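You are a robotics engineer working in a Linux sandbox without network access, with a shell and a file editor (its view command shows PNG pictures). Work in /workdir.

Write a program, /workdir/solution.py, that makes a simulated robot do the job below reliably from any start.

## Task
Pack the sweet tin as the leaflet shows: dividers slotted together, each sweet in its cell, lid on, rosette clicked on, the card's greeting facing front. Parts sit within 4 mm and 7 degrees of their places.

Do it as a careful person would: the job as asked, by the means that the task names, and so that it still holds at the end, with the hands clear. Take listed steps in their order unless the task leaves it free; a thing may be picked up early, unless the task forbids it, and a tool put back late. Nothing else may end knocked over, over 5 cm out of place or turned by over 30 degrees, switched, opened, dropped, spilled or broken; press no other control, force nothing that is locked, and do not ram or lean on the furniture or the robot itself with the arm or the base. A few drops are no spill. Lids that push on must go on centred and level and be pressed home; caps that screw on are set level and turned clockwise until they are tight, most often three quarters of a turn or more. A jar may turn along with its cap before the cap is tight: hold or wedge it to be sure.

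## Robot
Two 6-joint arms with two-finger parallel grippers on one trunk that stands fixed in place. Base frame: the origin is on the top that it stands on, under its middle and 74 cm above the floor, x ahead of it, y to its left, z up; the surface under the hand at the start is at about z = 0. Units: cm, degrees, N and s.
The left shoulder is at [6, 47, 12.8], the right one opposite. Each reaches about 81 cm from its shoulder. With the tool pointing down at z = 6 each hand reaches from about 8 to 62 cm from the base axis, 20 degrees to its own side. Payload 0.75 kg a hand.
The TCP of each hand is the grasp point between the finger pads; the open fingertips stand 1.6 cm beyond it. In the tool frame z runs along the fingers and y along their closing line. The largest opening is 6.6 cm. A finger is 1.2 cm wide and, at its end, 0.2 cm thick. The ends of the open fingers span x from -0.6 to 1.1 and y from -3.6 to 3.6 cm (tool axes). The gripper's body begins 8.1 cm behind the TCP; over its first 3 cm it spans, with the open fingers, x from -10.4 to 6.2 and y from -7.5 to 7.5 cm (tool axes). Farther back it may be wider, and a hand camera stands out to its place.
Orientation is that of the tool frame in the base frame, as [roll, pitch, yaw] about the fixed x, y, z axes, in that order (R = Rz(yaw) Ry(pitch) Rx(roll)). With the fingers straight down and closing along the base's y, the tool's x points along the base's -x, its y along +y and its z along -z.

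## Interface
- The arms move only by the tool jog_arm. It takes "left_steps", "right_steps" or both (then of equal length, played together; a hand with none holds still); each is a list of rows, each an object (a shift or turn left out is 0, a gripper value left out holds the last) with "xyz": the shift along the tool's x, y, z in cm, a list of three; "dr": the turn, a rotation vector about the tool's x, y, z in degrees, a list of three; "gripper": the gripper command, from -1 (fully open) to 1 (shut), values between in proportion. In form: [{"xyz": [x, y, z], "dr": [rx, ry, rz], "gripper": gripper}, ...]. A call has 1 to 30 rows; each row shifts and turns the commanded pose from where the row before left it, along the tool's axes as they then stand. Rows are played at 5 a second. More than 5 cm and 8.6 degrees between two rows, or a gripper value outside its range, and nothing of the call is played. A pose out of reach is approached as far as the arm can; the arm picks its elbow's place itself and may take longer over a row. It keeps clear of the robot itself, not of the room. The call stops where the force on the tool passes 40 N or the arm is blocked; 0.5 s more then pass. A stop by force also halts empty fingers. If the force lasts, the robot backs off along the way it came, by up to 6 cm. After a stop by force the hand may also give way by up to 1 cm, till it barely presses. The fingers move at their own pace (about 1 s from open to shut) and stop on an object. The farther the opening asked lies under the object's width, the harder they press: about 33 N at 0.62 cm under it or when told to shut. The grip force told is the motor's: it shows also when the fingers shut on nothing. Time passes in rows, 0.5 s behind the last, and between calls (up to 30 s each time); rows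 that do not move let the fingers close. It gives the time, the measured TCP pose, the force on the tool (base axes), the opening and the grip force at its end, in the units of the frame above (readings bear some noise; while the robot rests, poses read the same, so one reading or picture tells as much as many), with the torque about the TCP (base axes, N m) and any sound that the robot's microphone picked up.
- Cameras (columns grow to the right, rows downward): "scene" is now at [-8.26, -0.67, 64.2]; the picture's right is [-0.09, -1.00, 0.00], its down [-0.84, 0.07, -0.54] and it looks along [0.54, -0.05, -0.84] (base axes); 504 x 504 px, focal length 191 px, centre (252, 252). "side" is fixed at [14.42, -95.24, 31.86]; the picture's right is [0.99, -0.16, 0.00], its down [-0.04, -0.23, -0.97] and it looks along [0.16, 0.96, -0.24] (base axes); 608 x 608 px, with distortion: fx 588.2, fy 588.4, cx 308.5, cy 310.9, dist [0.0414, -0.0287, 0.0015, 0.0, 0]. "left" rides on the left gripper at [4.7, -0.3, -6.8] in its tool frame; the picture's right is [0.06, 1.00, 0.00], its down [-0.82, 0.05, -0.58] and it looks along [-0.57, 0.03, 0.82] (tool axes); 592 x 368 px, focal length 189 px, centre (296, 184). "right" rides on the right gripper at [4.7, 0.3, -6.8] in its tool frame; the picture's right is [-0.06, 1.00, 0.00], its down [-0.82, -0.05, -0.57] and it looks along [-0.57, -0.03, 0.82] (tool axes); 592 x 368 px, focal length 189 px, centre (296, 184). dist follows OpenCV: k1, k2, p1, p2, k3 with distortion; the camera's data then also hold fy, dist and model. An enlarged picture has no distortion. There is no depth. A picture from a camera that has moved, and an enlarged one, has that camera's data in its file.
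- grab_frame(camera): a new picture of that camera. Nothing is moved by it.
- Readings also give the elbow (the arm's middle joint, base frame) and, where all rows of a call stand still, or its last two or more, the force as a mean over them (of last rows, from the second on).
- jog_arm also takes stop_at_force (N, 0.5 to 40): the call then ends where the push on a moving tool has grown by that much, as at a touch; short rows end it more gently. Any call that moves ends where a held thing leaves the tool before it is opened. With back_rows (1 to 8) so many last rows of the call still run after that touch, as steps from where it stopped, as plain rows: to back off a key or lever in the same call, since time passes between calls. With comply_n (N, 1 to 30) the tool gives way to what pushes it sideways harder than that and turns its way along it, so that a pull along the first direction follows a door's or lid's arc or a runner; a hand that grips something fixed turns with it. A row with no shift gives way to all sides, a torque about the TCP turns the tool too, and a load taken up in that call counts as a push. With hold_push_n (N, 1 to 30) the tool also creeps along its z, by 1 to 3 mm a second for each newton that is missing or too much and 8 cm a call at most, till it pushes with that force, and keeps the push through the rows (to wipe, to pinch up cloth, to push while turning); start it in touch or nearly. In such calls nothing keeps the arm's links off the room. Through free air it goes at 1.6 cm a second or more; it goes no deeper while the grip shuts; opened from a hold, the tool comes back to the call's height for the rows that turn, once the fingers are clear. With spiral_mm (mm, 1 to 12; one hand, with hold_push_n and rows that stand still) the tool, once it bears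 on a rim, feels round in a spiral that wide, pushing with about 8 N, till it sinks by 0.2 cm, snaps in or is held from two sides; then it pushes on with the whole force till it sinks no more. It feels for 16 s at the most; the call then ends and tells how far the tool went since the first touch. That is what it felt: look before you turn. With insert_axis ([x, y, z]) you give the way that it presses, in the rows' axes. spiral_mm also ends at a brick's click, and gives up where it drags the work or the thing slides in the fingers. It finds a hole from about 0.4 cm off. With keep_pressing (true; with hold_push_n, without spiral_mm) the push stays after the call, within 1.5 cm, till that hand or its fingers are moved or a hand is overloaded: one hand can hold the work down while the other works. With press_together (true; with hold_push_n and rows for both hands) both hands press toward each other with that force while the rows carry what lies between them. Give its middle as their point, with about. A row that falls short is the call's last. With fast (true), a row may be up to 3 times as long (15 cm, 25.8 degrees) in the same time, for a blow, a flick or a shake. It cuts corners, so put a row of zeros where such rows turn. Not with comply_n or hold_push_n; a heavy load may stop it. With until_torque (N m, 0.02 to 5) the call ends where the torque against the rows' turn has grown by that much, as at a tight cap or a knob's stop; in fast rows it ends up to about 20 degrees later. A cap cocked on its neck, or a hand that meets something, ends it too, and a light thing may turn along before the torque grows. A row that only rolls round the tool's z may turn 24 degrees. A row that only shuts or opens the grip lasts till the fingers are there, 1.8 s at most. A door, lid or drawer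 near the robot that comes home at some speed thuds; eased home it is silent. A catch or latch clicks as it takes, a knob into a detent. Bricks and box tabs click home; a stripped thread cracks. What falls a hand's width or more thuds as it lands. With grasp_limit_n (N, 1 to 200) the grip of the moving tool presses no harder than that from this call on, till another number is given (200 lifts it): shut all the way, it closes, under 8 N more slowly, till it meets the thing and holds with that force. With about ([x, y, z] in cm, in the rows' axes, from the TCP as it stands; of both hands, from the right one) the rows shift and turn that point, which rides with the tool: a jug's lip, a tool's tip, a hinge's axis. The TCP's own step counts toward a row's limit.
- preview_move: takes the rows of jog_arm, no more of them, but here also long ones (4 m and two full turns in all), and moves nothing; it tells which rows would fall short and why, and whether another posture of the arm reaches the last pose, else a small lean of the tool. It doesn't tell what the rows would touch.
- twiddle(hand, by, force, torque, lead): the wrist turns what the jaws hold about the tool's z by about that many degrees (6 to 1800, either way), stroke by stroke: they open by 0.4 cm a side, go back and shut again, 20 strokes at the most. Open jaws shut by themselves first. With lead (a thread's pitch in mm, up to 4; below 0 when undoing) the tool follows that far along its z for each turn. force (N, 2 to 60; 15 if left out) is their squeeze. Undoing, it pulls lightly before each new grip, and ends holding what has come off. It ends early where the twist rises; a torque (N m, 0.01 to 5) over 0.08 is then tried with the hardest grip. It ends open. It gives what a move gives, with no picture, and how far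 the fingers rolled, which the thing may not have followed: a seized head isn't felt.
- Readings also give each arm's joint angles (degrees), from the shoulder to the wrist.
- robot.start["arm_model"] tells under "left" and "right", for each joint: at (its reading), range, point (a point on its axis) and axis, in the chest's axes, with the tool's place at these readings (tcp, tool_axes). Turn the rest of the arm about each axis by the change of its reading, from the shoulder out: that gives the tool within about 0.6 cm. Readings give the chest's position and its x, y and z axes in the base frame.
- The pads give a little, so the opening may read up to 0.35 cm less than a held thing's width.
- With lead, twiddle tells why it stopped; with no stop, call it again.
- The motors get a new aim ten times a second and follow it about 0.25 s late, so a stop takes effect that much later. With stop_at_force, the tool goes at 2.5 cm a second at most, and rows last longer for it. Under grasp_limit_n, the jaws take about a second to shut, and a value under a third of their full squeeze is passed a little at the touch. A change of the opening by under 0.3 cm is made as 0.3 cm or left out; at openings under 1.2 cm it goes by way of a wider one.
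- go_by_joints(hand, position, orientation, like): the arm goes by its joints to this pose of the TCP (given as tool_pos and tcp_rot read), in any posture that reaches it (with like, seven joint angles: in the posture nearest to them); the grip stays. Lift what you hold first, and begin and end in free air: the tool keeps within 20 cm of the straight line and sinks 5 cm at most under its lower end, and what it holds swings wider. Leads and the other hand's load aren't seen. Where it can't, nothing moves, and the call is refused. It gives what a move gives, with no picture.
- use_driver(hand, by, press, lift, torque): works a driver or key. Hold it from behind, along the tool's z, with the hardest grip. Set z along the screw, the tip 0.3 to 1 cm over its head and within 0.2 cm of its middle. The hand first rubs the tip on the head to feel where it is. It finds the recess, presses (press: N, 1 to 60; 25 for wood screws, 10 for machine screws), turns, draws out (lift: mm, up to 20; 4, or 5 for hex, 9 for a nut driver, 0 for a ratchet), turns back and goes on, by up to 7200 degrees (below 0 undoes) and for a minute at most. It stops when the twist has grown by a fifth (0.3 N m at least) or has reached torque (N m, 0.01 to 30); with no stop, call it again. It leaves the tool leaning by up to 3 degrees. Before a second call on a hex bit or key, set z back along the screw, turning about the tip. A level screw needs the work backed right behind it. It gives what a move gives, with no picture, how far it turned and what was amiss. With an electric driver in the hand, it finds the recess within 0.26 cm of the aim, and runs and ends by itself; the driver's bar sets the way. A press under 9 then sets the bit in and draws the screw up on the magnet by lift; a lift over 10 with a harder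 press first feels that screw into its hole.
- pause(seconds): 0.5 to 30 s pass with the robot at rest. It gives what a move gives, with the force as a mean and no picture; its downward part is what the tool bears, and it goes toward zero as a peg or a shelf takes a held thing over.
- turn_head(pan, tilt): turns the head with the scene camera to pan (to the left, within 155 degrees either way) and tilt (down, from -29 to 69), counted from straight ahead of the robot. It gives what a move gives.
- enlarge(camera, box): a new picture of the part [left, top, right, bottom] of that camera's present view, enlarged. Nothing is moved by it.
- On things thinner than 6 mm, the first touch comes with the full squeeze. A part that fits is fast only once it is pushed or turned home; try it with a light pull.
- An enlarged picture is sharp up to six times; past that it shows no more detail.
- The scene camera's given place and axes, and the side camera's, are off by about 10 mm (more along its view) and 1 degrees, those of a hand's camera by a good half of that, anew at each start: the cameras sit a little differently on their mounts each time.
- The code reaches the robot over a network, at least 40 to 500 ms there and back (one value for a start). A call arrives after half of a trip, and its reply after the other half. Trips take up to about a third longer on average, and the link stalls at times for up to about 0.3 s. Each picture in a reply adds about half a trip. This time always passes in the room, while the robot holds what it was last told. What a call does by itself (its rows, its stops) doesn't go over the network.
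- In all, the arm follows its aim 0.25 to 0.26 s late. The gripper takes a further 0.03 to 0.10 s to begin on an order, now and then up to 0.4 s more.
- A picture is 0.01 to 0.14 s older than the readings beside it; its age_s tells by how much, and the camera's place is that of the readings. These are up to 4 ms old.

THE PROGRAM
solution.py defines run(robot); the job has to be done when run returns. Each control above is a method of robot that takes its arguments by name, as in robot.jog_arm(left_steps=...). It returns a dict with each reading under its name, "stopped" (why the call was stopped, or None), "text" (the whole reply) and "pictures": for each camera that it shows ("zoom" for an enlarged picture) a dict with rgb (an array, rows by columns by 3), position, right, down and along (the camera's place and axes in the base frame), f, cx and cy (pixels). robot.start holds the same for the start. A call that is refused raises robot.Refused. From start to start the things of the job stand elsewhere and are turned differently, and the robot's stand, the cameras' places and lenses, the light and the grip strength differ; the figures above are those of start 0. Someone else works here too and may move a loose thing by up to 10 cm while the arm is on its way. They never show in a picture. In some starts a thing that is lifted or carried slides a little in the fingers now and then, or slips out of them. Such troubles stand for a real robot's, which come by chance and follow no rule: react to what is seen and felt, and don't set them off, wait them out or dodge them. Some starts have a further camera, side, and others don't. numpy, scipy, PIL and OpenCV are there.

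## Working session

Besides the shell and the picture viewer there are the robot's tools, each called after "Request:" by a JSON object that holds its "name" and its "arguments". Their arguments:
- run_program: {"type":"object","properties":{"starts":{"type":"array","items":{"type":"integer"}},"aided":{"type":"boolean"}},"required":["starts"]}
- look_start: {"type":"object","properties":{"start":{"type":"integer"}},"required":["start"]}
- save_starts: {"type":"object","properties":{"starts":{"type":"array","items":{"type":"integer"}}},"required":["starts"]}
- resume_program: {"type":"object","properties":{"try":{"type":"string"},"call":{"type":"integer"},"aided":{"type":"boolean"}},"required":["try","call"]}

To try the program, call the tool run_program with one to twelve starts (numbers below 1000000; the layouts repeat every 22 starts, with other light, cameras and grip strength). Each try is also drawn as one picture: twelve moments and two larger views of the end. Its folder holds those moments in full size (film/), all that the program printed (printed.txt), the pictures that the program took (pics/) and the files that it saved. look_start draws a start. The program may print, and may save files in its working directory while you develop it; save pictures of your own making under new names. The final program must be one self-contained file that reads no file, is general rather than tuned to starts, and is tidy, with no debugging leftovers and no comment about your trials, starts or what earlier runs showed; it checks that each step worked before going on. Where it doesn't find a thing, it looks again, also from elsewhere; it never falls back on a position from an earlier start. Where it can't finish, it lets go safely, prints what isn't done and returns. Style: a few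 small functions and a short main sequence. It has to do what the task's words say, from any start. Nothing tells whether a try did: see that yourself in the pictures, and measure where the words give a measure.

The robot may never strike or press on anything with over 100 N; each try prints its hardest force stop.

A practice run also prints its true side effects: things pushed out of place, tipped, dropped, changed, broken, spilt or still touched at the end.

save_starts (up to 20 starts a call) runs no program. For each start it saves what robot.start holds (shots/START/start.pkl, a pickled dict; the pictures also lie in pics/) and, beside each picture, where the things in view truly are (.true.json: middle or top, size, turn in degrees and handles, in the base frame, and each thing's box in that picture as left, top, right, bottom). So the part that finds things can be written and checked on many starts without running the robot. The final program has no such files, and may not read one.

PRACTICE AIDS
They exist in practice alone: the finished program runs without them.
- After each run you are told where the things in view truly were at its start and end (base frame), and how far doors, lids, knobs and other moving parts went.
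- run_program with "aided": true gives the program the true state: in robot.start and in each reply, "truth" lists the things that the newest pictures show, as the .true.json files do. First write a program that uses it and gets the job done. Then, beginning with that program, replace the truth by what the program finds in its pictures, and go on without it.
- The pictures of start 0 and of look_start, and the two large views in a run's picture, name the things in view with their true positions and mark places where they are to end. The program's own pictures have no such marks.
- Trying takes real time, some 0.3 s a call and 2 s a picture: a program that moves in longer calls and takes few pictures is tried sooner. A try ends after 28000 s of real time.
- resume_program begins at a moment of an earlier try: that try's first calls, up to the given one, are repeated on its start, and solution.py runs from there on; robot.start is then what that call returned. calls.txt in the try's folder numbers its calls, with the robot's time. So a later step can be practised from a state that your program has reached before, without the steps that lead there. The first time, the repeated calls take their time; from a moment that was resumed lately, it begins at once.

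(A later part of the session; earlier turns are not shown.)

```bash
cd /workdir && cat dev/exp.py && cat solution.py && wc -l src/*.py && ls
```

```text
from dbg import *
import re
def inject(robot,p):
    rng=np.random.default_rng(int(abs(robot.start['left_tool_pos'][0]*1000+robot.start['right_tool_pos'][1]*100))+len(robot.start['text']))
    carry=sol.carry; done=set()
    def new(bench,errand):
        arm=errand.arm; k=len(bench.packed)
        if not isinstance(errand.thing,Sweet) or k in done or rng.random()>p:
            done.add(k); return carry(bench,errand)
        done.add(k); arm.rise(2.,.7)
        for _ in range(50):
            xy=apply(bench.tin,[rng.uniform(-11,11),rng.uniform(-8,8),0]) if rng.random()<.65 else errand.source[:3,3]+rng.uniform(.1,.7)*((bench.tin@errand.goal)[:3,3]-errand.source[:3,3])
            T=pose(xy[0],xy[1],6.3,rz=heading(arm.tool@pose(rz=90))-90)@pose(ry=rng.uniform(-25,20),rx=rng.uniform(-10,10))@pose(rz=90-heading(arm.tool@pose(rz=90)))@pose(*-(arm.tool@arm.load)[:3,3])@arm.tool
            if arm.joints_for(T) is not None: break
        arm.travel(T,10); print('INJECT drop',errand.thing.name,xy.round(1))
        arm.load=None; arm.grip(5.)
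        raise Trouble('injected drop')
    sol.carry=new
def keep_lies():
    lie=sol.lie; n=[0]
    def new(views,sweet,near,others=()):
        os.makedirs('fits',exist_ok=True); K=[keep(v) for v in views]; r=lie(views,sweet,near,others)
        if len(views)>1 or r[1]>1:
            TR['n']+=1; pickle.dump((K,sweet.name,r[0],near,0,list(others),r[1]),open(f"fits/{TR['n']}.pkl",'wb')); print(f"  #{TR['n']} lie {len(views)} {r[1]:.1f}")
        return r
    sol.lie=new
def main(robot):
    trace(); checkpoints(robot); keep_lies()
    sol.run(robot)
    print('-'*2400)
import sys; sys.path.insert(0,'/workdir/dev')
from base import Rec
import exp
def run(robot):
    robot=Rec(robot)
    try: exp.main(robot)
    finally: robot.save()
   61 src/a_geometry.py
  228 src/b_arm.py
  258 src/c_vision.py
  311 src/d_things.py
   81 src/e_cameras.py
  335 src/f_bench.py
  115 src/fb_strays.py
  216 src/g_job.py
 1605 total
__pycache__
build.py
cal.pkl
calls.py
dev
divstat.py
ev.sh
lietest.py
mont.py
mos.pkl
pics
plot.py
runs
scan.py
shots
solution.py
src
src_036
src_038
start0
sub.py
t1.py
t10.py
t11.py
t12.py
t13.py
t14.py
t15.py
t16.py
t17.py
t18.py
t19.py
t2.py
t20.py
t21.py
t22.py
t23.py
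t3.py
t4.py
t5.py
t6.py
t7.py
t8.py
t9.py
v
```

```bash
cd /workdir && cat src/a_geometry.py src/b_arm.py
```

```text
from contextlib import suppress

import cv2
import numpy as np
from scipy.spatial.transform import Rotation

inv, norm = np.linalg.inv, np.linalg.norm


class Trouble(Exception):
    """A step did not work out."""


# ---------------------------------------------------------------- geometry (cm, degrees)

def pose(x=0., y=0., z=0., rx=0., ry=0., rz=0.):
    T = np.eye(4)
    T[:3, :3] = cv2.Rodrigues(np.radians([rx, ry, rz]).astype(float))[0]
    T[:3, 3] = x, y, z
    return T


def twist(T):
    return np.r_[T[:3, 3], Rotation.from_matrix(T[:3, :3]).as_rotvec(degrees=True)]


def frame(position, axes):
    return pose(*position, *Rotation.from_matrix(axes).as_rotvec(degrees=True))


def heading(T):
    return np.degrees(np.arctan2(T[1, 0], T[0, 0]))


def wrap(angle, period=360):
    return (angle + period / 2) % period - period / 2


def apply(T, points):
    return np.asarray(points, float) @ T[:3, :3].T + T[:3, 3]


def raised(T, height):
    return pose(z=height) @ T


def hand(x, y, z, yaw=0., tilt=0.):
    """Fingers down, camera looking toward yaw; a tilt swings the fingers to the camera's side."""
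    return pose(x, y, z, rz=yaw) @ pose(ry=180 + tilt)


def least_squares(residual, x, spread, scale, weights=1.):
    """Robust Gauss-Newton with a prior of that spread about zero; gives x and its information."""
    x = np.array(x, float)
    for _ in range(3):
        r = residual(x)
        J = np.stack([(residual(x + 1e-3 * e) - r) / 1e-3 for e in np.eye(len(x))], 1)
        weight = weights / (1 + (r / scale) ** 2) ** 2
        information = J.T @ (J * weight[:, None])
        x -= np.linalg.solve(information + np.diag(1 / spread ** 2), J.T @ (r * weight) + x / spread ** 2)
    return x, information


# ---------------------------------------------------------------- arms

JOINTS = [0, 1, 3, 4, 5, 6]
MOUNTS = {'left': pose(4.71, -0.28, -6.85, -28.088, -26.431, 83.65),
          'right': pose(4.71, 0.28, -6.85, -26.87, -28.525, 90.236)}
FULL_OPENING = 6.6


def row(step):
    return {'xyz': step[:3].tolist(), 'dr': step[3:].tolist()}


class Arm:
    """One arm: kinematics with learnt joint offsets, and moves that make up for joint friction."""

    def __init__(self, robot, side):
        self.robot, self.side, self.reply = robot, side, robot.start
        model, chest = robot.start['arm_model'][side], np.array(robot.start['chest position'])
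        self.zero = np.array(model['at'])[JOINTS]
        self.limits = np.array(model['range'])[JOINTS]
        self.pivots = np.array(model['point'])[JOINTS] + chest
        self.axes = np.array(model['axis'])[JOINTS]
        self.axes /= norm(self.axes, axis=1)[:, None]
        self.tool_at_zero = frame(model['tcp'] + chest, np.transpose(model['tool_axes']))
        self.shoulder, self.sign = self.pivots[1], np.sign(self.pivots[1, 1])
        self.base, self.offsets, self.mount = np.eye(4), np.zeros(6), MOUNTS[side]
        self.lag_trim, self.camera = np.zeros((3, 6)), Camera(robot, self)
        self.q, self.command, self.load = self.zero, None, None
        self.take(robot.start)
        self.last_held = 0., self.tool[:3, 3]

    def forward(self, q):
        """Tool pose and Jacobian for joint angles q."""
        T, axes, pivots = np.eye(4), [], []
        for axis, pivot, turn in zip(self.axes, self.pivots, q - self.zero):
            axes.append(T[:3, :3] @ axis)
            pivots.append(apply(T, pivot))
            link = pose(0, 0, 0, *axis * turn)
            link[:3, 3] = pivot - link[:3, :3] @ pivot
            T = T @ link
        T = T @ self.tool_at_zero
        return T, np.vstack([np.radians(np.cross(axes, T[:3, 3] - pivots)).T, np.transpose(axes)])

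    def inverse(self, T, q):
        """Joint angles near q for the tool pose T; None where there are none."""
        for _ in range(25):
            now, J = self.forward(q)
            error = np.r_[T[:3, 3] - now[:3, 3], twist(T @ inv(now))[3:]]
            if abs(error).max() < 2e-3:
                return q
            step = np.linalg.solve(J.T @ J + 1e-5 * np.eye(6), J.T @ error)
            q = q + step * min(1, 20 / abs(step).max())
        return None

    def true_pose(self, q):
        return self.base @ self.forward(q + self.offsets)[0]

    @property
    def tool(self):
        return self.true_pose(self.q)

    def joints_for(self, T):
        """Joint readings that put the tool at T, with the elbow up; None if out of reach."""
        T = inv(self.base) @ T
        wrist = apply(T, [0, 0, -20]) - self.shoulder
        if norm(wrist) > 59.8:
            return None
        bearing = np.degrees(np.arctan2(wrist[1], wrist[0]))
        roll = wrap(heading(T @ pose(rz=90)) - 90 - bearing)
        sense = np.sign(self.axes[0, 2])
        q = self.inverse(T, np.array([sense * bearing, 15, 70, 0, 95, -sense * roll]))
        if q is None:
            return None
        q = q - self.offsets
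        q[5] = wrap(q[5])
        return q if (q > self.limits[:, 0] + 3).all() and (q < self.limits[:, 1] - 3).all() else None

    def effort(self, T):
        """How awkward the pose T is for this arm: about 0 at ease, 100 and more out of reach."""
        stretch = norm(apply(inv(self.base) @ T, [0, 0, -20]) - self.shoulder)
        out = T[:2, 3] - self.shoulder[:2]
        turn = abs(wrap(heading(T @ pose(rz=90)) - 90 - np.degrees(np.arctan2(out[1], out[0]))))
        return (100 * (stretch > 59.5 or turn > 165) + 0.5 * max(0, stretch - 56) + turn / 360
                + turn / 30 * (norm(out) < 19))

    def reaches(self, *poses):
        """Whether the hand, open as it is, can pass through these poses without meeting the robot itself."""
        goals = [self.joints_for(T) for T in poses]
        if any(q is None for q in goals):
            return False
        self.anchor()
        path = self.route(goals[0], 12) + goals[1:]
        commands = [self.command] + [self.forward(q + self.lag(q, np.zeros(6, int)))[0] for q in path]
        rows = [row(twist(inv(A) @ B)) for A, B in zip(commands, commands[1:])]
        return 'fall short' not in self.robot.preview_move(**{self.side + '_steps': rows})['text']

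    def lag(self, q, ways):
        """How far the command has to lead each joint that moves in its way (-1, 0 or 1)."""
        reach = norm(self.forward(q)[0][:2, 3] - self.shoulder[:2])
        sag = np.array([0, -0.35 - 0.021 * reach, -0.4, 0, 0, 0])
        friction = np.array([0.13, 0.5 + 0.011 * reach, 0.45, 0.2, 0.22, 0.2])
        trim = np.where(ways == 0, self.lag_trim[[1, -1]].mean(0), self.lag_trim[ways, range(6)])
        return sag + ways * friction + trim

    def take(self, reply):
        """Keeps the readings of a reply."""
        self.reply = reply
        read = frame(reply[self.side + '_tool_pos'],
                     Rotation.from_euler('xyz', reply[self.side + '_tcp_rot'], degrees=True).as_matrix())
        coarse = np.array(reply[self.side + '_joint angles'])[JOINTS]
        fine = self.inverse(read, coarse)
        self.q = coarse if fine is None else fine
        self.opening = reply[self.side + '_grip_width']

    def jog(self, rows, **options):
        self.take(self.robot.jog_arm(**{self.side + '_steps': rows}, **options))
        stopped = self.reply['stopped']
        if self.load is not None:
            self.last_held = self.reply['time'], self.tool[:3, 3]
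        if stopped or 'out of reach' in self.reply['text']:
            self.command = None
            if stopped and 'left the tool' in stopped:
                self.load = None
            raise Trouble('the %s arm fell short: %s' % (self.side, stopped or 'out of reach'))

    def anchor(self):
        """Where the commanded pose is not known, commands the one at which the hand rests."""
        if self.command is not None:
            return
        T = self.forward(self.q + self.lag(self.q, np.zeros(6, int)))[0]
        angles = Rotation.from_matrix(T[:3, :3]).as_euler('xyz', degrees=True)
        self.take(self.robot.go_by_joints(hand=self.side, position=T[:3, 3].tolist(), orientation=angles.tolist(),
                                          like=list(self.reply[self.side + '_joint angles'])))
        self.command = T

    def play(self, path):
        """Runs through these joint angles and leaves no joint pulling; gives each joint's last way."""
        self.anchor()
        ways, mark, commands = np.zeros(6, int), self.q, []
        for q in path:
            moved = abs(q - mark) > 0.025
            ways, mark = np.where(moved, np.sign(q - mark), ways).astype(int), np.where(moved, q, mark)
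            commands.append(self.forward(q + self.lag(q, ways))[0])
        commands += commands[-1:] * 3 + [self.forward(path[-1] + self.lag(path[-1], 0 * ways))[0]]
        rows = []
        for T in commands:
            step = twist(inv(self.command) @ T)
            parts = int(max(norm(step[:3]) / 4.9, norm(step[3:]) / 8.4)) + 1
            for k in range(parts, 0, -1):
                part = twist(inv(self.command) @ T) / k
                rows.append(row(part))
                self.command = self.command @ pose(*part)
        for first in range(0, len(rows), 30):
            self.jog(rows[first:first + 30])
        return ways

    def route(self, goal, pace):
        """Joint angles along a sweep round the shoulder to goal, at most pace cm a row."""
        ends = [self.true_pose(q)[:3, 3] - self.shoulder for q in (self.q, goal)]
        polar = np.array([[norm(p[:2]), np.arctan2(p[1], p[0]), p[2]] for p in ends])
        rows = int(1.3 * max(norm(ends[1] - ends[0]) / pace, abs(goal - self.q)[3:].max() / 2 / pace)) + 1
        path = []
        for t in np.arange(1, rows) / rows:
            t -= 0.3 * np.sin(2 * np.pi * t) / (2 * np.pi)
            q = self.q + t * (goal - self.q)
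            radius, bearing, height = polar[0] + t * (polar[1] - polar[0])
            T = self.true_pose(q)
            T[:3, 3] = self.shoulder + [radius * np.cos(bearing), radius * np.sin(bearing), height]
            exact = self.inverse(inv(self.base) @ T, q + self.offsets)
            path.append(q if exact is None else exact - self.offsets)
        return path + [goal]

    def move(self, T, pace=4., within=None, tries=5):
        """Goes to T; with within (cm), corrects until it is that near or bears on something."""
        goal = self.joints_for(T)
        if goal is None:
            raise Trouble('the %s hand cannot reach %s' % (self.side, T[:3, 3].round(1)))
        ways = self.play(self.route(goal, pace))
        for _ in range(tries if within else 0):
            if self.reply[self.side + '_ft_force'][2] > 5 and (self.tool - T)[2, 3] > 0.1:
                break
            self.lag_trim[ways, range(6)] += np.clip(0.5 * (goal - self.q), -0.2, 0.2)
            miss = twist(inv(T) @ self.tool)
            if max(norm(miss[:3]), norm(miss[3:]) / 5) < within:
                break
            ways = self.play([goal])
        if norm((self.tool - T)[:3, 3]) > 1.5:
            self.command = None
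            raise Trouble('something is in the way of the %s hand' % self.side)

    def rise(self, height, pace=1.):
        """Goes up, also where the commanded pose is not known; at full stretch it draws in as well."""
        T = raised(self.tool, height)
        for _ in range(15):
            if self.joints_for(raised(T, 0.5)) is None:
                T[:2, 3] += 0.01 * (self.shoulder - T[:3, 3])[:2]
        if self.command is None:
            rows = int(height / pace) + 1
            self.jog([row(np.r_[(inv(self.tool) @ raised(T, 0.5))[:3, 3] / rows, 0, 0, 0])] * rows)
        else:
            self.move(T, pace)

    def press(self, force, spiral=0):
        """Pushes straight down with that force, with spiral (mm) feeling for a hole; gives what was heard."""
        self.command, seeking = None, {'spiral_mm': spiral} if spiral else {}
        self.take(self.robot.jog_arm(**{self.side + '_steps': [{}] * 15}, hold_push_n=force, **seeking))
        heard = str(self.reply.get('heard'))
        self.anchor()
        return heard

    def travel(self, T, height):
        """Goes to T with the TCP at least that high on the way, and gently if it holds something."""
        if self.tool[2, 3] < height - 0.5 and norm((self.tool - T)[:2, 3]) > 2:
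            self.rise(height - self.tool[2, 3], 2.)
        self.move(T, 4. if self.load is None else 2.)

    def park(self):
        T = hand(28, 36 * self.sign, 22 if self.load is None else 12, -20 * self.sign)
        if norm((self.tool - T)[:3, 3]) > 4:
            self.travel(T, 8)

    def grip(self, opening, force=200):
        """Sets the opening (0 shuts on whatever is between the fingers) and gives what it reads."""
        if opening == 0 or abs(opening - self.opening) > 0.15:
            self.jog([{'gripper': float(1 - 2 * opening / FULL_OPENING)}, {}], grasp_limit_n=force)
        return self.opening
```

```bash
cd /workdir && cat src/c_vision.py src/e_cameras.py
```

```text
# ---------------------------------------------------------------- seeing

class View:
    """A picture, the place of its camera, and the first row in which the robot may hide things."""

    def __init__(self, picture, place, gains=1.):
        self.rgb, self.f, self.place = (picture['rgb'] * gains).astype(np.float32, order='C'), picture['f'], place
        self.centre = np.array([picture['cx'], picture['cy']]) - 0.5
        self.size, self.robot_row = np.array(self.rgb.shape[1::-1]), 0

    def project(self, points):
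        """Pixels of points given in the camera's frame."""
        return self.centre + self.f * points[..., :2] / np.maximum(points[..., 2:], 0.3)

    def pixels(self, points):
        return self.project(apply(inv(self.place), points))

    def takes_in(self, point):
        return (abs(self.pixels(point) - self.size / 2) < self.size / 2).all()

    def colours(self, pixels):
        return sample(self.rgb, pixels)


def sample(image, pixels):
    return cv2.remap(image, pixels.astype(np.float32), None, cv2.INTER_LINEAR)


def read_place(picture):
    return frame(picture['position'], np.transpose([picture['right'], picture['down'], picture['along']]))


def box(xs, ys, zs):
    return np.array([[x, y, z] for x in xs for y in ys for z in zs], float)


def rings(*radii_and_heights, count=28):
    turn = np.linspace(0, 2 * np.pi, count, endpoint=False)
    return np.vstack([np.c_[r * np.cos(turn), r * np.sin(turn), 0 * turn + z] for r, z in radii_and_heights])


def bodies(things):
    """The convex bodies, in the room, of things at their poses."""
    return [apply(T, part) for thing, T in things for part in thing.parts(np.zeros(3))]


def in_front(points, near=0.8):
    """The corners of a convex body, cut off just before the lens."""
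    ahead = points[:, 2] > near
    a, b = points[ahead][:, None], points[~ahead][None]
    cuts = a + (b - a) * (near - a[..., 2:]) / (b[..., 2:] - a[..., 2:])
    return np.vstack([points[ahead], cuts.reshape(-1, 3)])


def outline(view, parts, T, covers=()):
    """Points (in the thing's frame) along the silhouette of convex parts at T, their outward normals,
    and the number of the straight edge of each. What lies over covers (convex bodies) is left out."""
    to_camera = inv(view.place) @ T
    bodies = [apply(to_camera, p) for p in parts] + [apply(inv(view.place), c) for c in covers]
    hulls, points, normals, edges = [], [np.zeros((0, 3))], [np.zeros((0, 2))], [np.zeros(0, int)]
    for k, corners in enumerate(map(in_front, bodies)):
        if len(corners) < 3:
            continue
        corners = corners[cv2.convexHull(view.project(corners).astype(np.float32), returnPoints=False)[:, 0]]
        start = view.project(corners)
        side = np.roll(start, -1, 0) - start
        length = norm(side, axis=1) + 1e-9
        normal = side[:, ::-1] * [1, -1] / length[:, None]
        hulls.append((k, normal, (start * normal).sum(1)))
        if k < len(parts):
            run = np.r_[0, np.cumsum(length)]
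            at = np.arange(1.5, run[-1], 3)
            e = np.searchsorted(run, at) - 1
            a, b, t = corners[e], np.roll(corners, -1, 0)[e], ((at - run[e]) / length[e])[:, None]
            wa, wb = (1 - t) / a[:, 2:], t / b[:, 2:]
            points.append((a * wa + b * wb) / (wa + wb))
            normals.append(normal[e])
            edges.append(1000 * k + e)
    points, normals, edges = np.vstack(points), np.vstack(normals), np.concatenate(edges)
    pixels = view.project(points)
    free = ((pixels > 4) & (pixels < view.size - 5)).all(1)
    for k, normal, level in hulls:
        free[free] = (edges[free] // 1000 == k) | (((pixels + normals)[free] @ normal.T - level).max(1) > 1)
    return apply(inv(to_camera), points[free]), normals[free], edges[free]


def robot_black(rgb, level=58):
    return (rgb.max(-1) < level) & (np.ptp(rgb, axis=-1) < 11)


def find_edges(view, pixels, normals, thing, reach):
    """How far along each normal the thing ends (NaN if not within reach), and if the robot hides it."""
    steps = np.arange(-reach - 3.5, reach + 3.6, 0.5)
    rgb = view.colours(pixels[:, None] + normals[:, None] * steps[:, None])
    fall, rows = thing.ends(rgb[:, :-6], rgb[:, 6:]), np.arange(len(pixels))
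    merit = np.minimum(fall, 0.6 * fall.max(1, keepdims=True)) * (1.5 - abs(steps[3:-3]) / (reach + 2))
    at = np.argmax(merit + 0.05 * fall, 1) + 3
    for _ in range(2):
        at = np.clip(at, 4, len(steps) - 5)
        window = rgb[rows[:, None], at[:, None] + np.arange(-4, 5)]
        contrast = window[:, :1] - window[:, -1:]
        share = ((window - window[:, -1:]) * contrast).sum(2) / ((contrast ** 2).sum(2) + 1e-6)
        offset = steps[at] - 2.25 + 0.5 * np.clip(share, 0, 1).sum(1)
        at = np.round(2 * (offset - steps[0])).astype(int)
    found, hidden = fall.max(1) > 0, np.zeros(len(pixels), bool)
    if not isinstance(thing, Fingers):
        hidden = np.where(found, robot_black(window[:, -1]), robot_black(rgb[:, len(steps) // 2], 100))
        hidden &= pixels[:, 1] + found * offset * normals[:, 1] > view.robot_row
    return np.where(found & ~hidden, offset, np.nan), hidden


class Trace:
    """A thing's silhouette at T in one picture, and where edges are found up to slack cm from it.

    The points of a long straight edge err alike, so they share the weight of a few; weights have one
    column for the edges that tell the thing's x and one for its y."""

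    def __init__(self, view, thing, T, covers, slack):
        eye = (inv(T) @ view.place)[:3, 3]
        points, normals, edges = outline(view, thing.parts(eye), T, covers)
        used = thing.shows(points, eye)
        points, normals, edges = points[used], normals[used], edges[used]
        reach = np.clip(round(max(slack, thing.roughness) * view.f / norm(eye)), 2, 80)
        pixels, offset, hidden = view.pixels(apply(T, points)), np.zeros(0), np.zeros(0, bool)
        if used.any():
            offset, hidden = find_edges(view, pixels, normals, thing, reach)
        moves = [abs(((view.pixels(apply(T, points + step)) - pixels) * normals).sum(1)) for step in np.eye(3)[:2] / 10]
        weights = np.eye(2)[np.argmax(moves, 0)] / np.hypot(1, np.bincount(edges, ~hidden)[edges] / 10)[:, None]
        found = np.isfinite(offset)
        self.view, self.scale, self.seen, self.weight = view, reach / 2, (~hidden).sum(), weights[~hidden].sum(0)
        self.points, self.normals, self.weights = points[found], normals[found], weights[found]
        self.levels = ((pixels * normals).sum(1) + offset)[found]

    def misses(self, T):
        return ((self.view.pixels(apply(T, self.points)) * self.normals).sum(1) - self.levels) / self.scale


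class Fit:
    """The pose near guess at which a thing's silhouette lies best on the pictures.

    spread is the doubt about the guess (cm and degrees, in the thing's frame), slack how far (cm)
    edges are looked for at first; quality is the share of the silhouette in sight that was found,
    and shares are the same for the edges that tell its x and for those that tell its y."""

    def __init__(self, views, thing, guess, spread, slack=1., covers=(), pivot=(0, 0, 0)):
        x, spread, members = np.zeros(6), np.maximum(spread, 1e-3) * 3., (thing, *thing.fittings)
        self.pose, self.quality, self.shares, self.seen, self.doubt = guess, 0., np.zeros(2), 0, spread

        def moved(x):
            return guess @ pose(*pivot) @ pose(*x) @ inv(pose(*pivot))

        def misses(x):
            T = moved(x)
            return np.concatenate([trace.misses(T) for trace in traces])

        for share in (1, 1, 0.7, 0.4, 0.2, 0.1, 0, 0):
            traces = []
            for member in members:
                rest = [*covers, *bodies((other, self.pose) for other in members if other is not member)]
                traces += [Trace(view, member, self.pose, rest, share * slack) for view in views]
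            weights, self.seen = np.concatenate([t.weights for t in traces]), sum(t.seen for t in traces)
            if len(weights) < 8:
                return
            x, information = least_squares(misses, x, spread, 1., weights.sum(1))
            self.pose = moved(x)
        self.traces = traces  #D
        found, in_sight = weights[abs(misses(x)) < 1.3].sum(0), sum(t.weight for t in traces)
        self.quality, self.shares = found.sum() / in_sight.sum() / thing.plainness, found / (in_sight + 2)
        self.doubt = np.sqrt(np.diag(inv(information + np.diag(1 / spread ** 2))))


def label_share(views, thing, T):
    """How much of the thing's label shows its ink with the thing at T; NaN if no view faces it."""
    shares = []
    for view in views:
        eye = (inv(T) @ view.place)[:3, 3] - thing.label.mean(0)
        rgb = view.colours(view.pixels(apply(T, thing.label)[None]))[0]
        if eye @ thing.label_side > 0.2 * norm(eye) and robot_black(rgb).mean() < 0.3:
            shares.append(np.mean(thing.ink(rgb) > 0))
    return np.mean(shares) if shares else np.nan


def right_way_round(views, thing, T):
    """T or T turned half round, whichever has the label on the side where the pictures show it."""
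    if thing.label is None:
        return T
    ways = [T, T @ pose(rz=180)]
    return ways[np.argmax(np.nan_to_num([label_share(views, thing, way) for way in ways], nan=0.04))]


def colour_map(views, colour, middle, half, height, cell):
    """Seen from above, at that height: 1 where that colour shows, -1 where another does, else 0."""
    xs, ys = (np.arange(m - h, m + h, cell) for m, h in zip(middle, half))
    points = np.stack([*np.meshgrid(xs, ys), np.full((len(ys), len(xs)), height)], -1)
    marks, nearest = np.zeros(points.shape[:2], np.float32), np.full(points.shape[:2], np.inf)
    for view in views:
        rgb, far = view.colours(view.pixels(points)), norm(points - view.place[:3, 3], axis=-1)
        shown = ~robot_black(rgb) & (far <= nearest)
        marks[shown], nearest[shown] = np.sign(colour(rgb))[shown], far[shown]
    return points, marks


def search(views, thing, middle, half, avoid=(), cell=0.2, most=8, least=0.25, lift=0.):
    """Poses in a region, lift cm above the thing's usual height and the likeliest first, at which its
    colour fills its footprint."""
    margin = thing.extent[0] / 2 + 2
    points, marks = colour_map(views, thing.colour, middle, np.add(half, margin), thing.map_height + lift, cell)
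    for T, extent in avoid:
        marks[(abs(apply(inv(T), points)[..., :2]) < np.divide(extent, 2)).all(-1)] = -1
    span = np.arange(-int(margin / cell), int(margin / cell) + 1) * cell
    grid = np.stack([*np.meshgrid(span, span), np.zeros((len(span), len(span)))], -1)
    yaws = np.arange(0, 180, 3) if thing.extent[0] != thing.extent[1] else [0]
    scores = []
    for yaw in yaws:
        inside, around = thing.footprint(apply(pose(rz=-yaw), grid))
        kernel = (inside / inside.sum() - around / around.sum()) / 2
        scores.append(cv2.filter2D(marks, -1, kernel.astype(np.float32), borderType=cv2.BORDER_CONSTANT))
    best, turn = np.max(scores, 0), np.argmax(scores, 0)
    best[(abs(points[..., :2] - middle) > half).any(-1)] = 0
    found = []
    while len(found) < most and best.max() > least:
        at = np.unravel_index(best.argmax(), best.shape)
        found.append(pose(*points[at][:2], thing.rest_height + lift, rz=yaws[turn[at]]))
        best[(abs(apply(inv(found[-1]), points)[..., :2]) < np.maximum(np.divide(thing.extent, 2), 2)).all(-1)] = 0
    return found


def lie(views, sweet, near, floor, things):
    """How a sweet lies whose middle is about at near, among things and over a floor of that height: the pose
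    of that middle, with z along the sweet's axis, and the area (cm2) by which its colours agree with the pictures.

    Other sweets of its kind are blotted out, and its colour all round it counts against it."""
    views = [view for view in views if view.takes_in(near)] or views[:1]
    charts = [(np.dstack(sweet.agreement(view.rgb)) * ~robot_black(view.rgb)[..., None]).astype(np.float32) for view in views]
    for view, chart in zip(views, charts):
        for T in (T for thing, T in things if thing is sweet):
            corners = view.pixels(apply(T, rings((1.9, 0.8), (1.9, sweet.height + 0.1))))
            cv2.fillConvexPoly(chart, cv2.convexHull(corners.astype(np.int32)), (0, 0, 0))
    (points, normals, kinds), random = sweet.skin(), np.random.default_rng(0)
    middles, axes = near + random.normal(size=(2400, 3)) * [0.8, 0.8, 1.2], random.normal(size=(2400, 3))
    for noise in np.geomspace(0.6, 0.04, 12):
        axes /= norm(axes, axis=1)[:, None]
        middles[:, 2] = np.clip(middles[:, 2], floor + 1.45, 5.8)
        turns = Rotation.from_euler('ZY', np.c_[np.arctan2(axes[:, 1], axes[:, 0]), np.arccos(axes[:, 2])]).as_matrix()
        spots = middles[:, None] + points @ turns.transpose(0, 2, 1)
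        score = 8 * np.min([thing.distance(apply(inv(T), middles)) - 1.1 for thing, T in things], 0).clip(max=0)
        for view, chart in zip(views, charts):
            rays = view.place[:3, 3] - middles
            rays *= norm(view.place[:3, 3] - near) ** 2 / norm(rays, axis=1)[:, None] ** 3
            areas = np.maximum(np.einsum('ni,nij->nj', rays, turns) @ normals.T, 0)
            score += (areas * sample(chart, view.pixels(spots))[:, range(len(kinds)), kinds]).sum(1) / len(views)
        best = np.argsort(-score)[:60]
        found, area = frame(middles[best[0]], turns[best[0]]), score[best[0]]
        middles, axes = (a[best].repeat(12, 0) + noise * random.normal(size=(720, 3)) for a in (middles, axes))
    halos = [view.colours(view.pixels(found[:3, 3] + rings((2.7, 0))[None] @ view.place[:3, :3].T)) for view in views]
    return found, area - 10 * max(0, np.mean(sweet.colour(np.array(halos)) > 0) - 0.3)


# ---------------------------------------------------------------- cameras and their calibration

class Camera:
    """The head's camera or, with arm, that hand's."""

    def __init__(self, robot, arm=None):
        self.robot, self.arm, self.name = robot, arm, arm.side if arm else 'scene'
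        self.levelling, self.gains, self.wide = np.eye(4), np.ones(3), None

    def view(self, picture):
        if self.arm is None:
            return View(picture, self.levelling @ read_place(picture), self.gains)
        view = View(picture, self.arm.tool @ self.arm.mount, self.gains)
        view.robot_row = view.pixels(apply(self.arm.tool, box([1.2], [-3.5, 3.5], [1.7])))[:, 1].min()
        return view

    def look(self):
        self.wide = self.view(self.robot.grab_frame(camera=self.name)['pictures'][self.name])
        return self.wide

    def balance(self, view, tin):
        """Sets the colour gains by the cream floor of the empty tin."""
        floor = apply(tin, box(np.arange(-8, 8, 0.5), np.arange(-5, 5, 0.5), [TIN.floor]))
        rgb = view.colours(view.pixels(floor[None]))[0] / self.gains
        rgb = rgb[(rgb.min(1) > 90) & (rgb.max(1) < 248)]
        if len(rgb) > 30:
            self.gains = np.array([1.01, 1, 0.895]) / np.median(rgb / rgb[:, 1:2], 0)

    def zoom(self, points):
        """An enlarged picture that takes in these points, as they lay in the last wide one."""
        pixels, size = self.wide.pixels(points), self.wide.size
        low, high = np.clip(pixels.min(0), 0, size), np.clip(pixels.max(0), 0, size)
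        span = np.round(size * np.clip(((high - low) / size).max(), 1 / 6, 0.9))
        corner = np.clip(np.round((low + high - span) / 2), 0, size - span)
        reply = self.robot.enlarge(camera=self.name, box=np.r_[corner, corner + span].astype(int).tolist())
        return self.view(reply['pictures']['zoom'])

    def study(self, thing, T):
        """A wide picture, and enlarged ones of the thing's fine parts."""
        return [self.look()] + [self.zoom(apply(T, detail)) for detail in thing.details]

    def zoom_on(self, thing, T, margin=2.):
        corners = np.vstack(thing.parts(np.zeros(3)))
        return self.zoom(apply(T, box(*np.c_[corners.min(0) - margin, corners.max(0) + margin])))


def best_fit(views, thing, guess, spread, slack=1., covers=(), pivot=(0, 0, 0), enough=0.85, also=()):
    """A fit from the guess or, if that is not good enough, the best from poses round it as well."""
    shifts, fits = 0.5 * slack * np.eye(3)[np.array(spread[:3]) > 0.12], []
    for shift in [np.zeros(3), *shifts, *-shifts, *also]:
        fits.append(Fit(views, thing, guess @ pose(*shift), spread, slack, covers, pivot))
        if fits[-1].quality > enough and fits[-1].seen > 40:
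            break
    return max(fits, key=lambda fit: fit.quality * min(fit.seen, 40) + (fit is fits[0]))


def on_table(T):
    return pose(T[0, 3], T[1, 3], rz=heading(T))


def fit_mount(arm, view):
    """How the camera sits on the hand, going by the outline of the fingers; None if that is not clear."""
    fit = best_fit([view], Fingers(arm.opening), view.place @ inv(MOUNTS[arm.side]), (0.5, 0.5, 0.5, 0.12, 0.12, 0.12), 1.1)
    return twist(inv(fit.pose) @ view.place @ inv(MOUNTS[arm.side])) if fit.quality > 0.85 else None


def fit_joint_offsets(arm, mount, tin, sightings):
    """Sets the arm's base and joint offsets so that it sees the tin where it is, from every posture."""

    def misses(x):
        arm.base = pose(*arm.shoulder) @ pose(x[0], x[1], x[2], rz=x[3]) @ pose(*-arm.shoulder)
        arm.offsets, arm.mount = np.r_[0, x[4:9]], pose(*x[9:]) @ pose(*mount) @ MOUNTS[arm.side]
        return np.concatenate([twist(inv(tin) @ arm.true_pose(q) @ arm.mount @ seen) / np.hypot(doubt, floor)
                               for q, seen, doubt in sightings])

    floor = np.array([0.05, 0.05, 0.05, 0.15, 0.15, 0.15])
    spread = np.array([1.5, 1.5, 0.15, 2, 1.5, 1.5, 3, 2, 2, 0.04, 0.04, 0.04, 0.15, 0.15, 0.15])
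    x = least_squares(misses, np.zeros(15), spread, 1e3)[0]
    return misses(least_squares(misses, x, spread, 4.)[0])
```

```bash
cd /workdir && cat src/d_things.py
```

```text
# ---------------------------------------------------------------- the things of the job

TRAY, PADS = 0.4, np.array([0.41, 0, 1.1])


def blend(rgb, *mixes, margin=2):
    """A score that is above zero for a colour where all these mixes of red, green and blue are."""
    return ((rgb @ np.transpose(mixes).astype(np.float32)).min(-1) - margin) / (rgb.sum(-1) + 30)


def pinch(x, z, yaw=0., tilt=0., roll=0.):
    """The tool's pose when the ends of its pads pinch at that place on a thing."""
    return pose(x, 0, z, rz=yaw) @ pose(rx=roll) @ hand(0, 0, 0, 0, tilt) @ pose(*-PADS)


class Thing:
    """Colour and shape of a thing, in a frame at the middle of its underside with x along it."""
    rest_height, oblong, squeeze, details, blends_in, roughness = 0., True, 200, (), True, 0.05
    label, label_side, lookout, push, spiral, leeway, plainness = None, (0, -1, 0), None, 0, 0, 0.33, 1.
    fittings, hitches, drop, last_bit, sound = (), (), 0., 0.5, ''

    def shows(self, points, eye):
        """Which points of the silhouette can be told by colour."""
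        return np.ones(len(points), bool)

    def stands(self, views, T):
        """Whether the thing, with its silhouette at T, is upright."""
        return True

    def ends(self, inner, outer):
        """How plainly the thing ends between these colours, taken in steps outward across its edge."""
        inner, outer = self.colour(inner), self.colour(outer)
        return np.where((inner > 0) & (outer < 0), inner - outer, 0)

    def footprint(self, points):
        """Where, seen from above, the thing's colour is to be and where not."""
        return abs(self.beyond(points) + 0.15) < 0.3, abs(abs(self.beyond(points)) - 1.6) < 0.4

    def beyond(self, points):
        """How far points lie outside the thing's outline, seen from above."""
        return (abs(points[..., :2]) - np.divide(self.extent, 2)).max(-1)

    def distance(self, points):
        beside, above = self.beyond(points), points[..., 2] - self.height
        return np.where((beside > 0) & (above > 0), np.hypot(beside, above), np.maximum(beside, above))


class Fingers(Thing):
    def __init__(self, opening):
        self.opening = opening

    @staticmethod
    def colour(rgb):
        return np.minimum(62 - rgb.max(-1), 3 * (15 - np.ptp(rgb, axis=-1))) / (rgb.max(-1) + 40)

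    def parts(self, eye):
        blade = np.array([[1.517, 1.639, -1.6], [0.901, 0.18, 1.6], [0.901, 0, 1.61], [-0.082, 0, 1.59],
                          [-1.545, 0.4, -2.4]]) + [0, self.opening / 2, 0]
        return [blade, blade * [1, -1, 1]]

    def shows(self, points, eye):
        return points[:, 2] > -1.5

    def sweep(self, width):
        """Points along the edges of both fingers, from their ends up, as they close to that width."""
        return np.vstack([box([-0.08 - 0.33 * up, 0.9 + 0.19 * up],
                              np.outer([-0.5, 0.5], np.linspace(width, self.opening + 0.36 + 0.92 * up, 5)).ravel(), [1.6 - up])
                          for up in np.arange(0, 4, 0.15)])


class Tin(Thing):
    name, extent, height, floor, wall, map_height = 'tin', (22.6, 17.1), 4.57, 0.6, 0.29, 4.4
    width, opening, release = wall, 2., 1.7
    label = box(np.arange(-4, 4, 0.1), [-extent[1] / 2], np.arange(1.2, 3.8, 0.1))

    def __init__(self, *fittings):
        self.fittings = fittings

    @staticmethod
    def colour(rgb):
        return blend(rgb, (1, -1.1, 0), (1, 0, -1.4))

    @staticmethod
    def ink(rgb):
        return blend(rgb, (0, 0.75, -1), (1, -1, 0))

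    def parts(self, eye):
        (x, y), walls = np.divide(self.extent, 2), []
        for s in (-1, 1):
            walls += [box([s * x, s * (x - self.wall)], [-y, y], [self.floor * (s * eye[0] < x), self.height]),
                      box([-x, x], [s * y, s * (y - self.wall)], [self.floor * (s * eye[1] < y), self.height])]
        return walls

    def shows(self, points, eye):
        across = (abs(points[:, :2]) - np.divide(self.extent, 2)).argmax(1)
        steep = abs(eye - points)[range(len(points)), across] > 0.33 * norm(eye - points, axis=1)
        return (points[:, 2] > self.height - 0.3) | (points[:, 2] > 0.1) & steep

    def distance(self, points):
        return np.maximum(super().distance(points), -self.wall - self.beyond(points))


class GlazedTin(Tin):
    """The tin as it shows through the lid's window."""
    name = 'tin under the lid'

    @staticmethod
    def colour(rgb):
        return blend(rgb, (1, -0.97, 0), (0, -0.78, 1))

    def shows(self, points, eye):
        return (points[:, 2] > self.height - 0.3) & (self.beyond(points) > -0.1)


class Divider(Thing):
    height, rest_height, map_height = 2.4, TRAY, 2.
    width, opening, release, last_bit = 0.2, 1.8, 1.1, 0.85
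    turns, play, heights = (0, 180), (0.3, 0.03, 0.02, 0.1, 0.3, 0.2), (4.4, 3.)
    hitches = [(0, 0, 1.2), (0, 0, 2.3), (0, 0, 1.1, 0, 6), (0, 0, 1.1, 0, -6), (0, 0, 2, 0, 11), (0, 0, 2, 0, -11)]
    lookout, rest, tolerance = hand(0, -1.6, 7.5, 90, -15), (0.1, 0.02, 0.5, 0, 1.5, 0.1), 0.12

    def __init__(self, name, length):
        self.name, self.extent = name, (length, 0.2)
        self.details = [box([s * length / 2 - 2, s * length / 2 + 2], [-1, 1], [0, 3.5]) for s in (-1, 1)]
        self.grasps = [pinch(4.2 - length / 2, 1.9, 0, tilt) for tilt in (0, 10, 20, -10)]

    @staticmethod
    def colour(rgb):
        return blend(rgb, (0, 0.76, -1), (1, -0.92, 0), (-1, 1.85, -1))

    def parts(self, eye):
        x = self.extent[0] / 2
        return [np.vstack([box([-x, x], [-0.1, 0.1], [0.2, 2.2]), box([0.2 - x, x - 0.2], [-0.1, 0.1], [0, 2.4])])]

    def footprint(self, points):
        beyond, beside = abs(points[..., 0]) - self.extent[0] / 2, abs(points[..., 1])
        return ((beyond < 0) & (beside < 0.25),
                (beyond < 0) & (abs(beside - 1.75) < 0.15) | (abs(beyond - 1.4) < 0.6) & (beside < 1.5))


class Grid(Thing):
    """The dividers that stand in the tin, known by their top edges."""
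    colour = staticmethod(Divider.colour)

    def __init__(self, dividers):
        self.bodies = bodies(dividers)

    def parts(self, eye):
        return self.bodies

    def shows(self, points, eye):
        return points[:, 2] > Tin.floor + Divider.height - 0.05


class Lid(Thing):
    name, rest_height, map_height = 'lid', TRAY, 1.7
    turns, label, label_side = (0,), box(np.arange(-1.5, 1.6, 0.1), [6., 6.2, 6.4], [1.7, 2.]), (0, 0, 1)
    extent, rim, bar, plate, knob, height, slot = (23.45, 17.95), 1.33, 0.33, 1.2, 3., 3.8, 6.2
    width, opening, release, push, seat, leeway = 2.2, 4., 1.5, 28, 3.6, 1.
    play, heights, tolerance = (0.1, 0.1, 0.1, 1, 1, 1), (3., 1.5), 0.1
    grasps, rest = [pinch(0, 2, yaw) for yaw in range(0, 360, 45)], (0.2, 0.2, 0.4, 1.5, 1.5, 0.5)

    @staticmethod
    def colour(rgb):
        glint = (rgb[..., :2].min(-1) - 220) / 300
        return np.maximum(blend(rgb, (0.36, 0.34, -1), (-1, 1.7, 0)), glint)

    @staticmethod
    def ink(rgb):
        return blend(rgb, (0.3, 0.3, -1))

    def shows(self, points, eye):
        return abs(self.beyond(points) + 0.7) > 0.6

    def parts(self, eye):
        (x, y), bars = np.divide(self.extent, 2), []
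        for s in (-1, 1):
            bars += [box([s * x, s * (x - self.bar)], [-y, y], [self.rim * (s * eye[0] < x), self.rim]),
                     box([-x, x], [s * y, s * (y - self.bar)], [self.rim * (s * eye[1] < y), self.rim])]
        return bars + [rings((1.1, self.plate), (1.1, self.knob - 0.1), (1., self.knob)),
                       rings((0.3, self.knob), (0.3, self.height - 0.1), (0.2, self.height)),
                       box([-1.8, 1.8], [self.slot - 0.45, self.slot + 0.45], [self.plate, 2.4])]


class ClosedTin(Lid):
    """The tin with its lid on, known by that lid."""
    name, rest_height, map_height = 'closed tin', 0., Lid.seat + Lid.rim

    def parts(self, eye):
        return [part + [0, 0, self.seat] for part in super().parts(eye)]


class Round(Thing):
    """A thing turned about its upright axis, given by pairs of radius and height."""
    oblong, turns, rest_height = False, range(0, 360, 15), TRAY

    def __init__(self, name, profile, mixes):
        self.name, self.profile, self.mixes = name, np.array(profile), mixes
        self.extent, self.height = (2 * self.profile[:, 0].max(),) * 2, self.profile[-1, 1]
        self.map_height = 0.8 * self.height + TRAY

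    def colour(self, rgb):
        return blend(rgb, *self.mixes)

    def parts(self, eye):
        return [rings(*self.profile)]

    def beyond(self, points):
        return norm(points[..., :2], axis=-1) - self.extent[0] / 2

    def footprint(self, points):
        return self.beyond(points) < -0.2, abs(self.beyond(points) - 1.1) < 0.4


class Sweet(Round):
    play, heights, tolerance, drop = (0.2, 0.03, 0.2, 0, 0, 0), (4.4, 1.), 0.15, 0.1
    width, opening, release, squeeze, blends_in = 3.5, 5., 0.6, 3, False
    grasps = [pinch(0, z, 0, tilt) for z in (2.6, 2.95) for tilt in (0, 10, 20, -10)]
    rest, middle, cup = (0.4, 0.4, 0.03, 0, 0, 0), 1.75, [(0, 0.1), (1.52, 0.1), (1.88, 1.4)]
    details = [box([-2.4, 2.4], [-2.4, 2.4], [1.5, 3])]

    def __init__(self, name, profile, mixes, garnish):
        super().__init__(name, profile, mixes)
        self.garnish = garnish

    def agreement(self, rgb):
        """How well colours go with the sweet itself, its garnish and its cup; walls may stand before it."""
        paper = blend(rgb, *PAPER, margin=0) > 0
        own = (self.colour(rgb) > 0) & ~(paper & (rgb[..., 2] < 0.85 * rgb[..., 1]))
        other = np.where((TIN.colour(rgb) > 0) | (LONG.colour(rgb) > 0), -0.25, -1)
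        return (np.where(own, 1, other), np.where(blend(rgb, *self.garnish) > 0, 8, -4 * own),
                np.where(paper, 0.45 + 0.4 * own, np.minimum(other, -0.7)))

    def skin(self):
        """Points all over the sweet, from its middle; their normals times their areas; and their
        kinds: 0 for the sweet itself, 1 for the garnish on top and 2 for the paper cup."""
        line = np.vstack([self.cup, self.profile[self.profile[:, 1] > 1.4], [(0, self.height)]])
        run = np.r_[0, np.cumsum(norm(np.diff(line, axis=0), axis=1))]
        line = np.stack([np.interp(np.linspace(0, run[-1], 22), run, column) for column in line.T], 1)
        middles, steps = (line[1:] + line[:-1]) / 2, np.diff(line, axis=0)
        points = rings(*middles, count=16)
        normals = rings(*steps[:, ::-1] * [1, -1] * middles[:, :1] * 2 * np.pi / 16, count=16)
        kinds = np.where(middles[:, 1] < 1.45, 2, middles[:, 0] < 0.35).repeat(16)
        return points - [0, 0, self.middle], normals, kinds

    def stands(self, views, T):
        """An upright sweet shows its garnish on top, with its own colour round it."""
        top = apply(T, rings((0.15, self.height), (0.8, self.height - 0.15))).reshape(2, -1, 3)
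        for garnish, around in (view.colours(view.pixels(top)) for view in views):
            own = np.median(around, 0)
            if np.mean(self.colour(around) > 0) > 0.7 and np.median(norm(garnish - own, axis=1)) > 0.2 * norm(own):
                return True
        return False

    def shows(self, points, eye):
        return points[:, 2] > 1.65

    def ends(self, inner, outer):
        step = norm(inner - outer, axis=-1) / (norm(inner, axis=-1) + 30)
        sharp = (self.colour(inner) > 0) & (step > np.where(self.colour(outer) < 0, 0.1, 0.3))
        return step * sharp * (np.arange(sharp.shape[1]) < sharp.argmax(1)[:, None] + 7)


class Rosette(Round):
    play, heights, tolerance, drop = (0.1, 0.03, 0.1, 0, 0, 0), (2.5, 1.2), 0.1, 0.7
    width, opening, release, push, spiral, blends_in = 3.2, 4.8, 1.2, 26, 4, False
    grasps = [pinch(0, 0.9, 0, tilt) for tilt in (0, 10, 20)]
    rest, roughness, sound = (0.2, 0.2, 0.3, 0, 0, 0), 0.18, 'snap'
    details = [box([-2.4, 2.4], [-2.4, 2.4], [0, 2])]


class Card(Thing):
    name, extent, height, rest_height, map_height = 'card', (7., 0.2), 4.5, TRAY, 2.6
    width, opening, release, turns, plainness = 0.2, 1.4, 1.6, (0,), 0.8
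    play, heights, tolerance, drop = (0.2, 0.03, 0.05, 0.2, 0.3, 0.4), (3., 1.6), 0.1, 0.15
    grasps = [pose(rz=turn) @ pinch(x, 3.6, 0, tilt, roll) for turn in (0, 180)
              for x, tilt in ((-1, 0), (2.5, 25)) for roll in (0, 5, -5, 10, -10)]
    lookout, rest, hitches = hand(0, -0.5, 7.5, 90, -15), (0.4, 0.05, 0.2, 0.3, 1, 0.5), [(0, 0, 1.2)]
    details = [box([-4.7, 4.7], [-1, 1], [0, 5])]
    label = box(np.arange(-3, 3, 0.1), [-0.1], np.arange(0.3, 3.8, 0.1))

    @staticmethod
    def colour(rgb):
        glint = (rgb.min(-1) - 220) / 300
        return np.maximum(blend(rgb, (1, -0.905, 0), (0.1, -0.78, 1), (0.05, 0.86, -1), margin=0), glint)

    @staticmethod
    def ink(rgb):
        return blend(rgb, (1, -1.3, 0))

    def parts(self, eye):
        return [box(*np.outer(self.extent, [-0.5, 0.5]), [0, self.height])]

    def footprint(self, points):
        beyond, beside = abs(points[..., 0]) - self.extent[0] / 2, abs(points[..., 1])
        return (beyond < 0) & (beside < 0.5), abs(np.maximum(beyond, beside) - 2.2) < 0.4


BALL = [(1.75 * np.cos(a), 1.85 + 1.6 * np.sin(a)) for a in np.radians(np.arange(-20, 90, 15))]
DRUM = [(1.68, 1.2), (1.68, 2.9), (1.57, 3.12), (1.32, 3.22)]
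PAPER = [(1, -0.94, 0), (-1, 1.2, 0), (0, 0.96, -1), (0, -0.7, 1)]
SWEETS = {'R': Sweet('carrot barfi', DRUM, [(-0.09, 1, -0.91), (0.36, -1, 0.64), (1, -1.3, 0)], PAPER),
          'Y': Sweet('besan laddoo', BALL, [(1, -0.77, -1), (-1, 1.7, 0), (0, 0.62, -1)], [(1, -1.15, 0), (0, -0.5, 1), (0, 0.9, -1)]),
          'G': Sweet('pista peda', DRUM, [(-1, 0.98, 0), (0, 0.68, -1)], [(0, -0.9, 1), (1, -0.88, 0), (-1, 1.1, 0)]),
          'W': Sweet('coconut laddoo', BALL, [(1, -0.91, 0), (0, 1.1, -1), (-0.75, 0, 1)], [(1, -1.5, 0), (0, -1, 1)])}
ROSETTE = Rosette('rosette', [(1.62, 0), (1.62, 1.05), (1.52, 1.35), (0.4, 1.85)], [(1, -1.15, 0), (0, 0.7, -1)])
TIN, GLAZED_TIN, CLOSED_TIN, LID, CARD = Tin(), GlazedTin(), ClosedTin(), Lid(), Card()
LONG, SHORT = Divider('long divider', 21.8), Divider('short divider', 16.3)
FREE, ON_TABLE = (2, 2, 2, 5, 5, 5), (2, 2, 0, 0, 0, 5)
```

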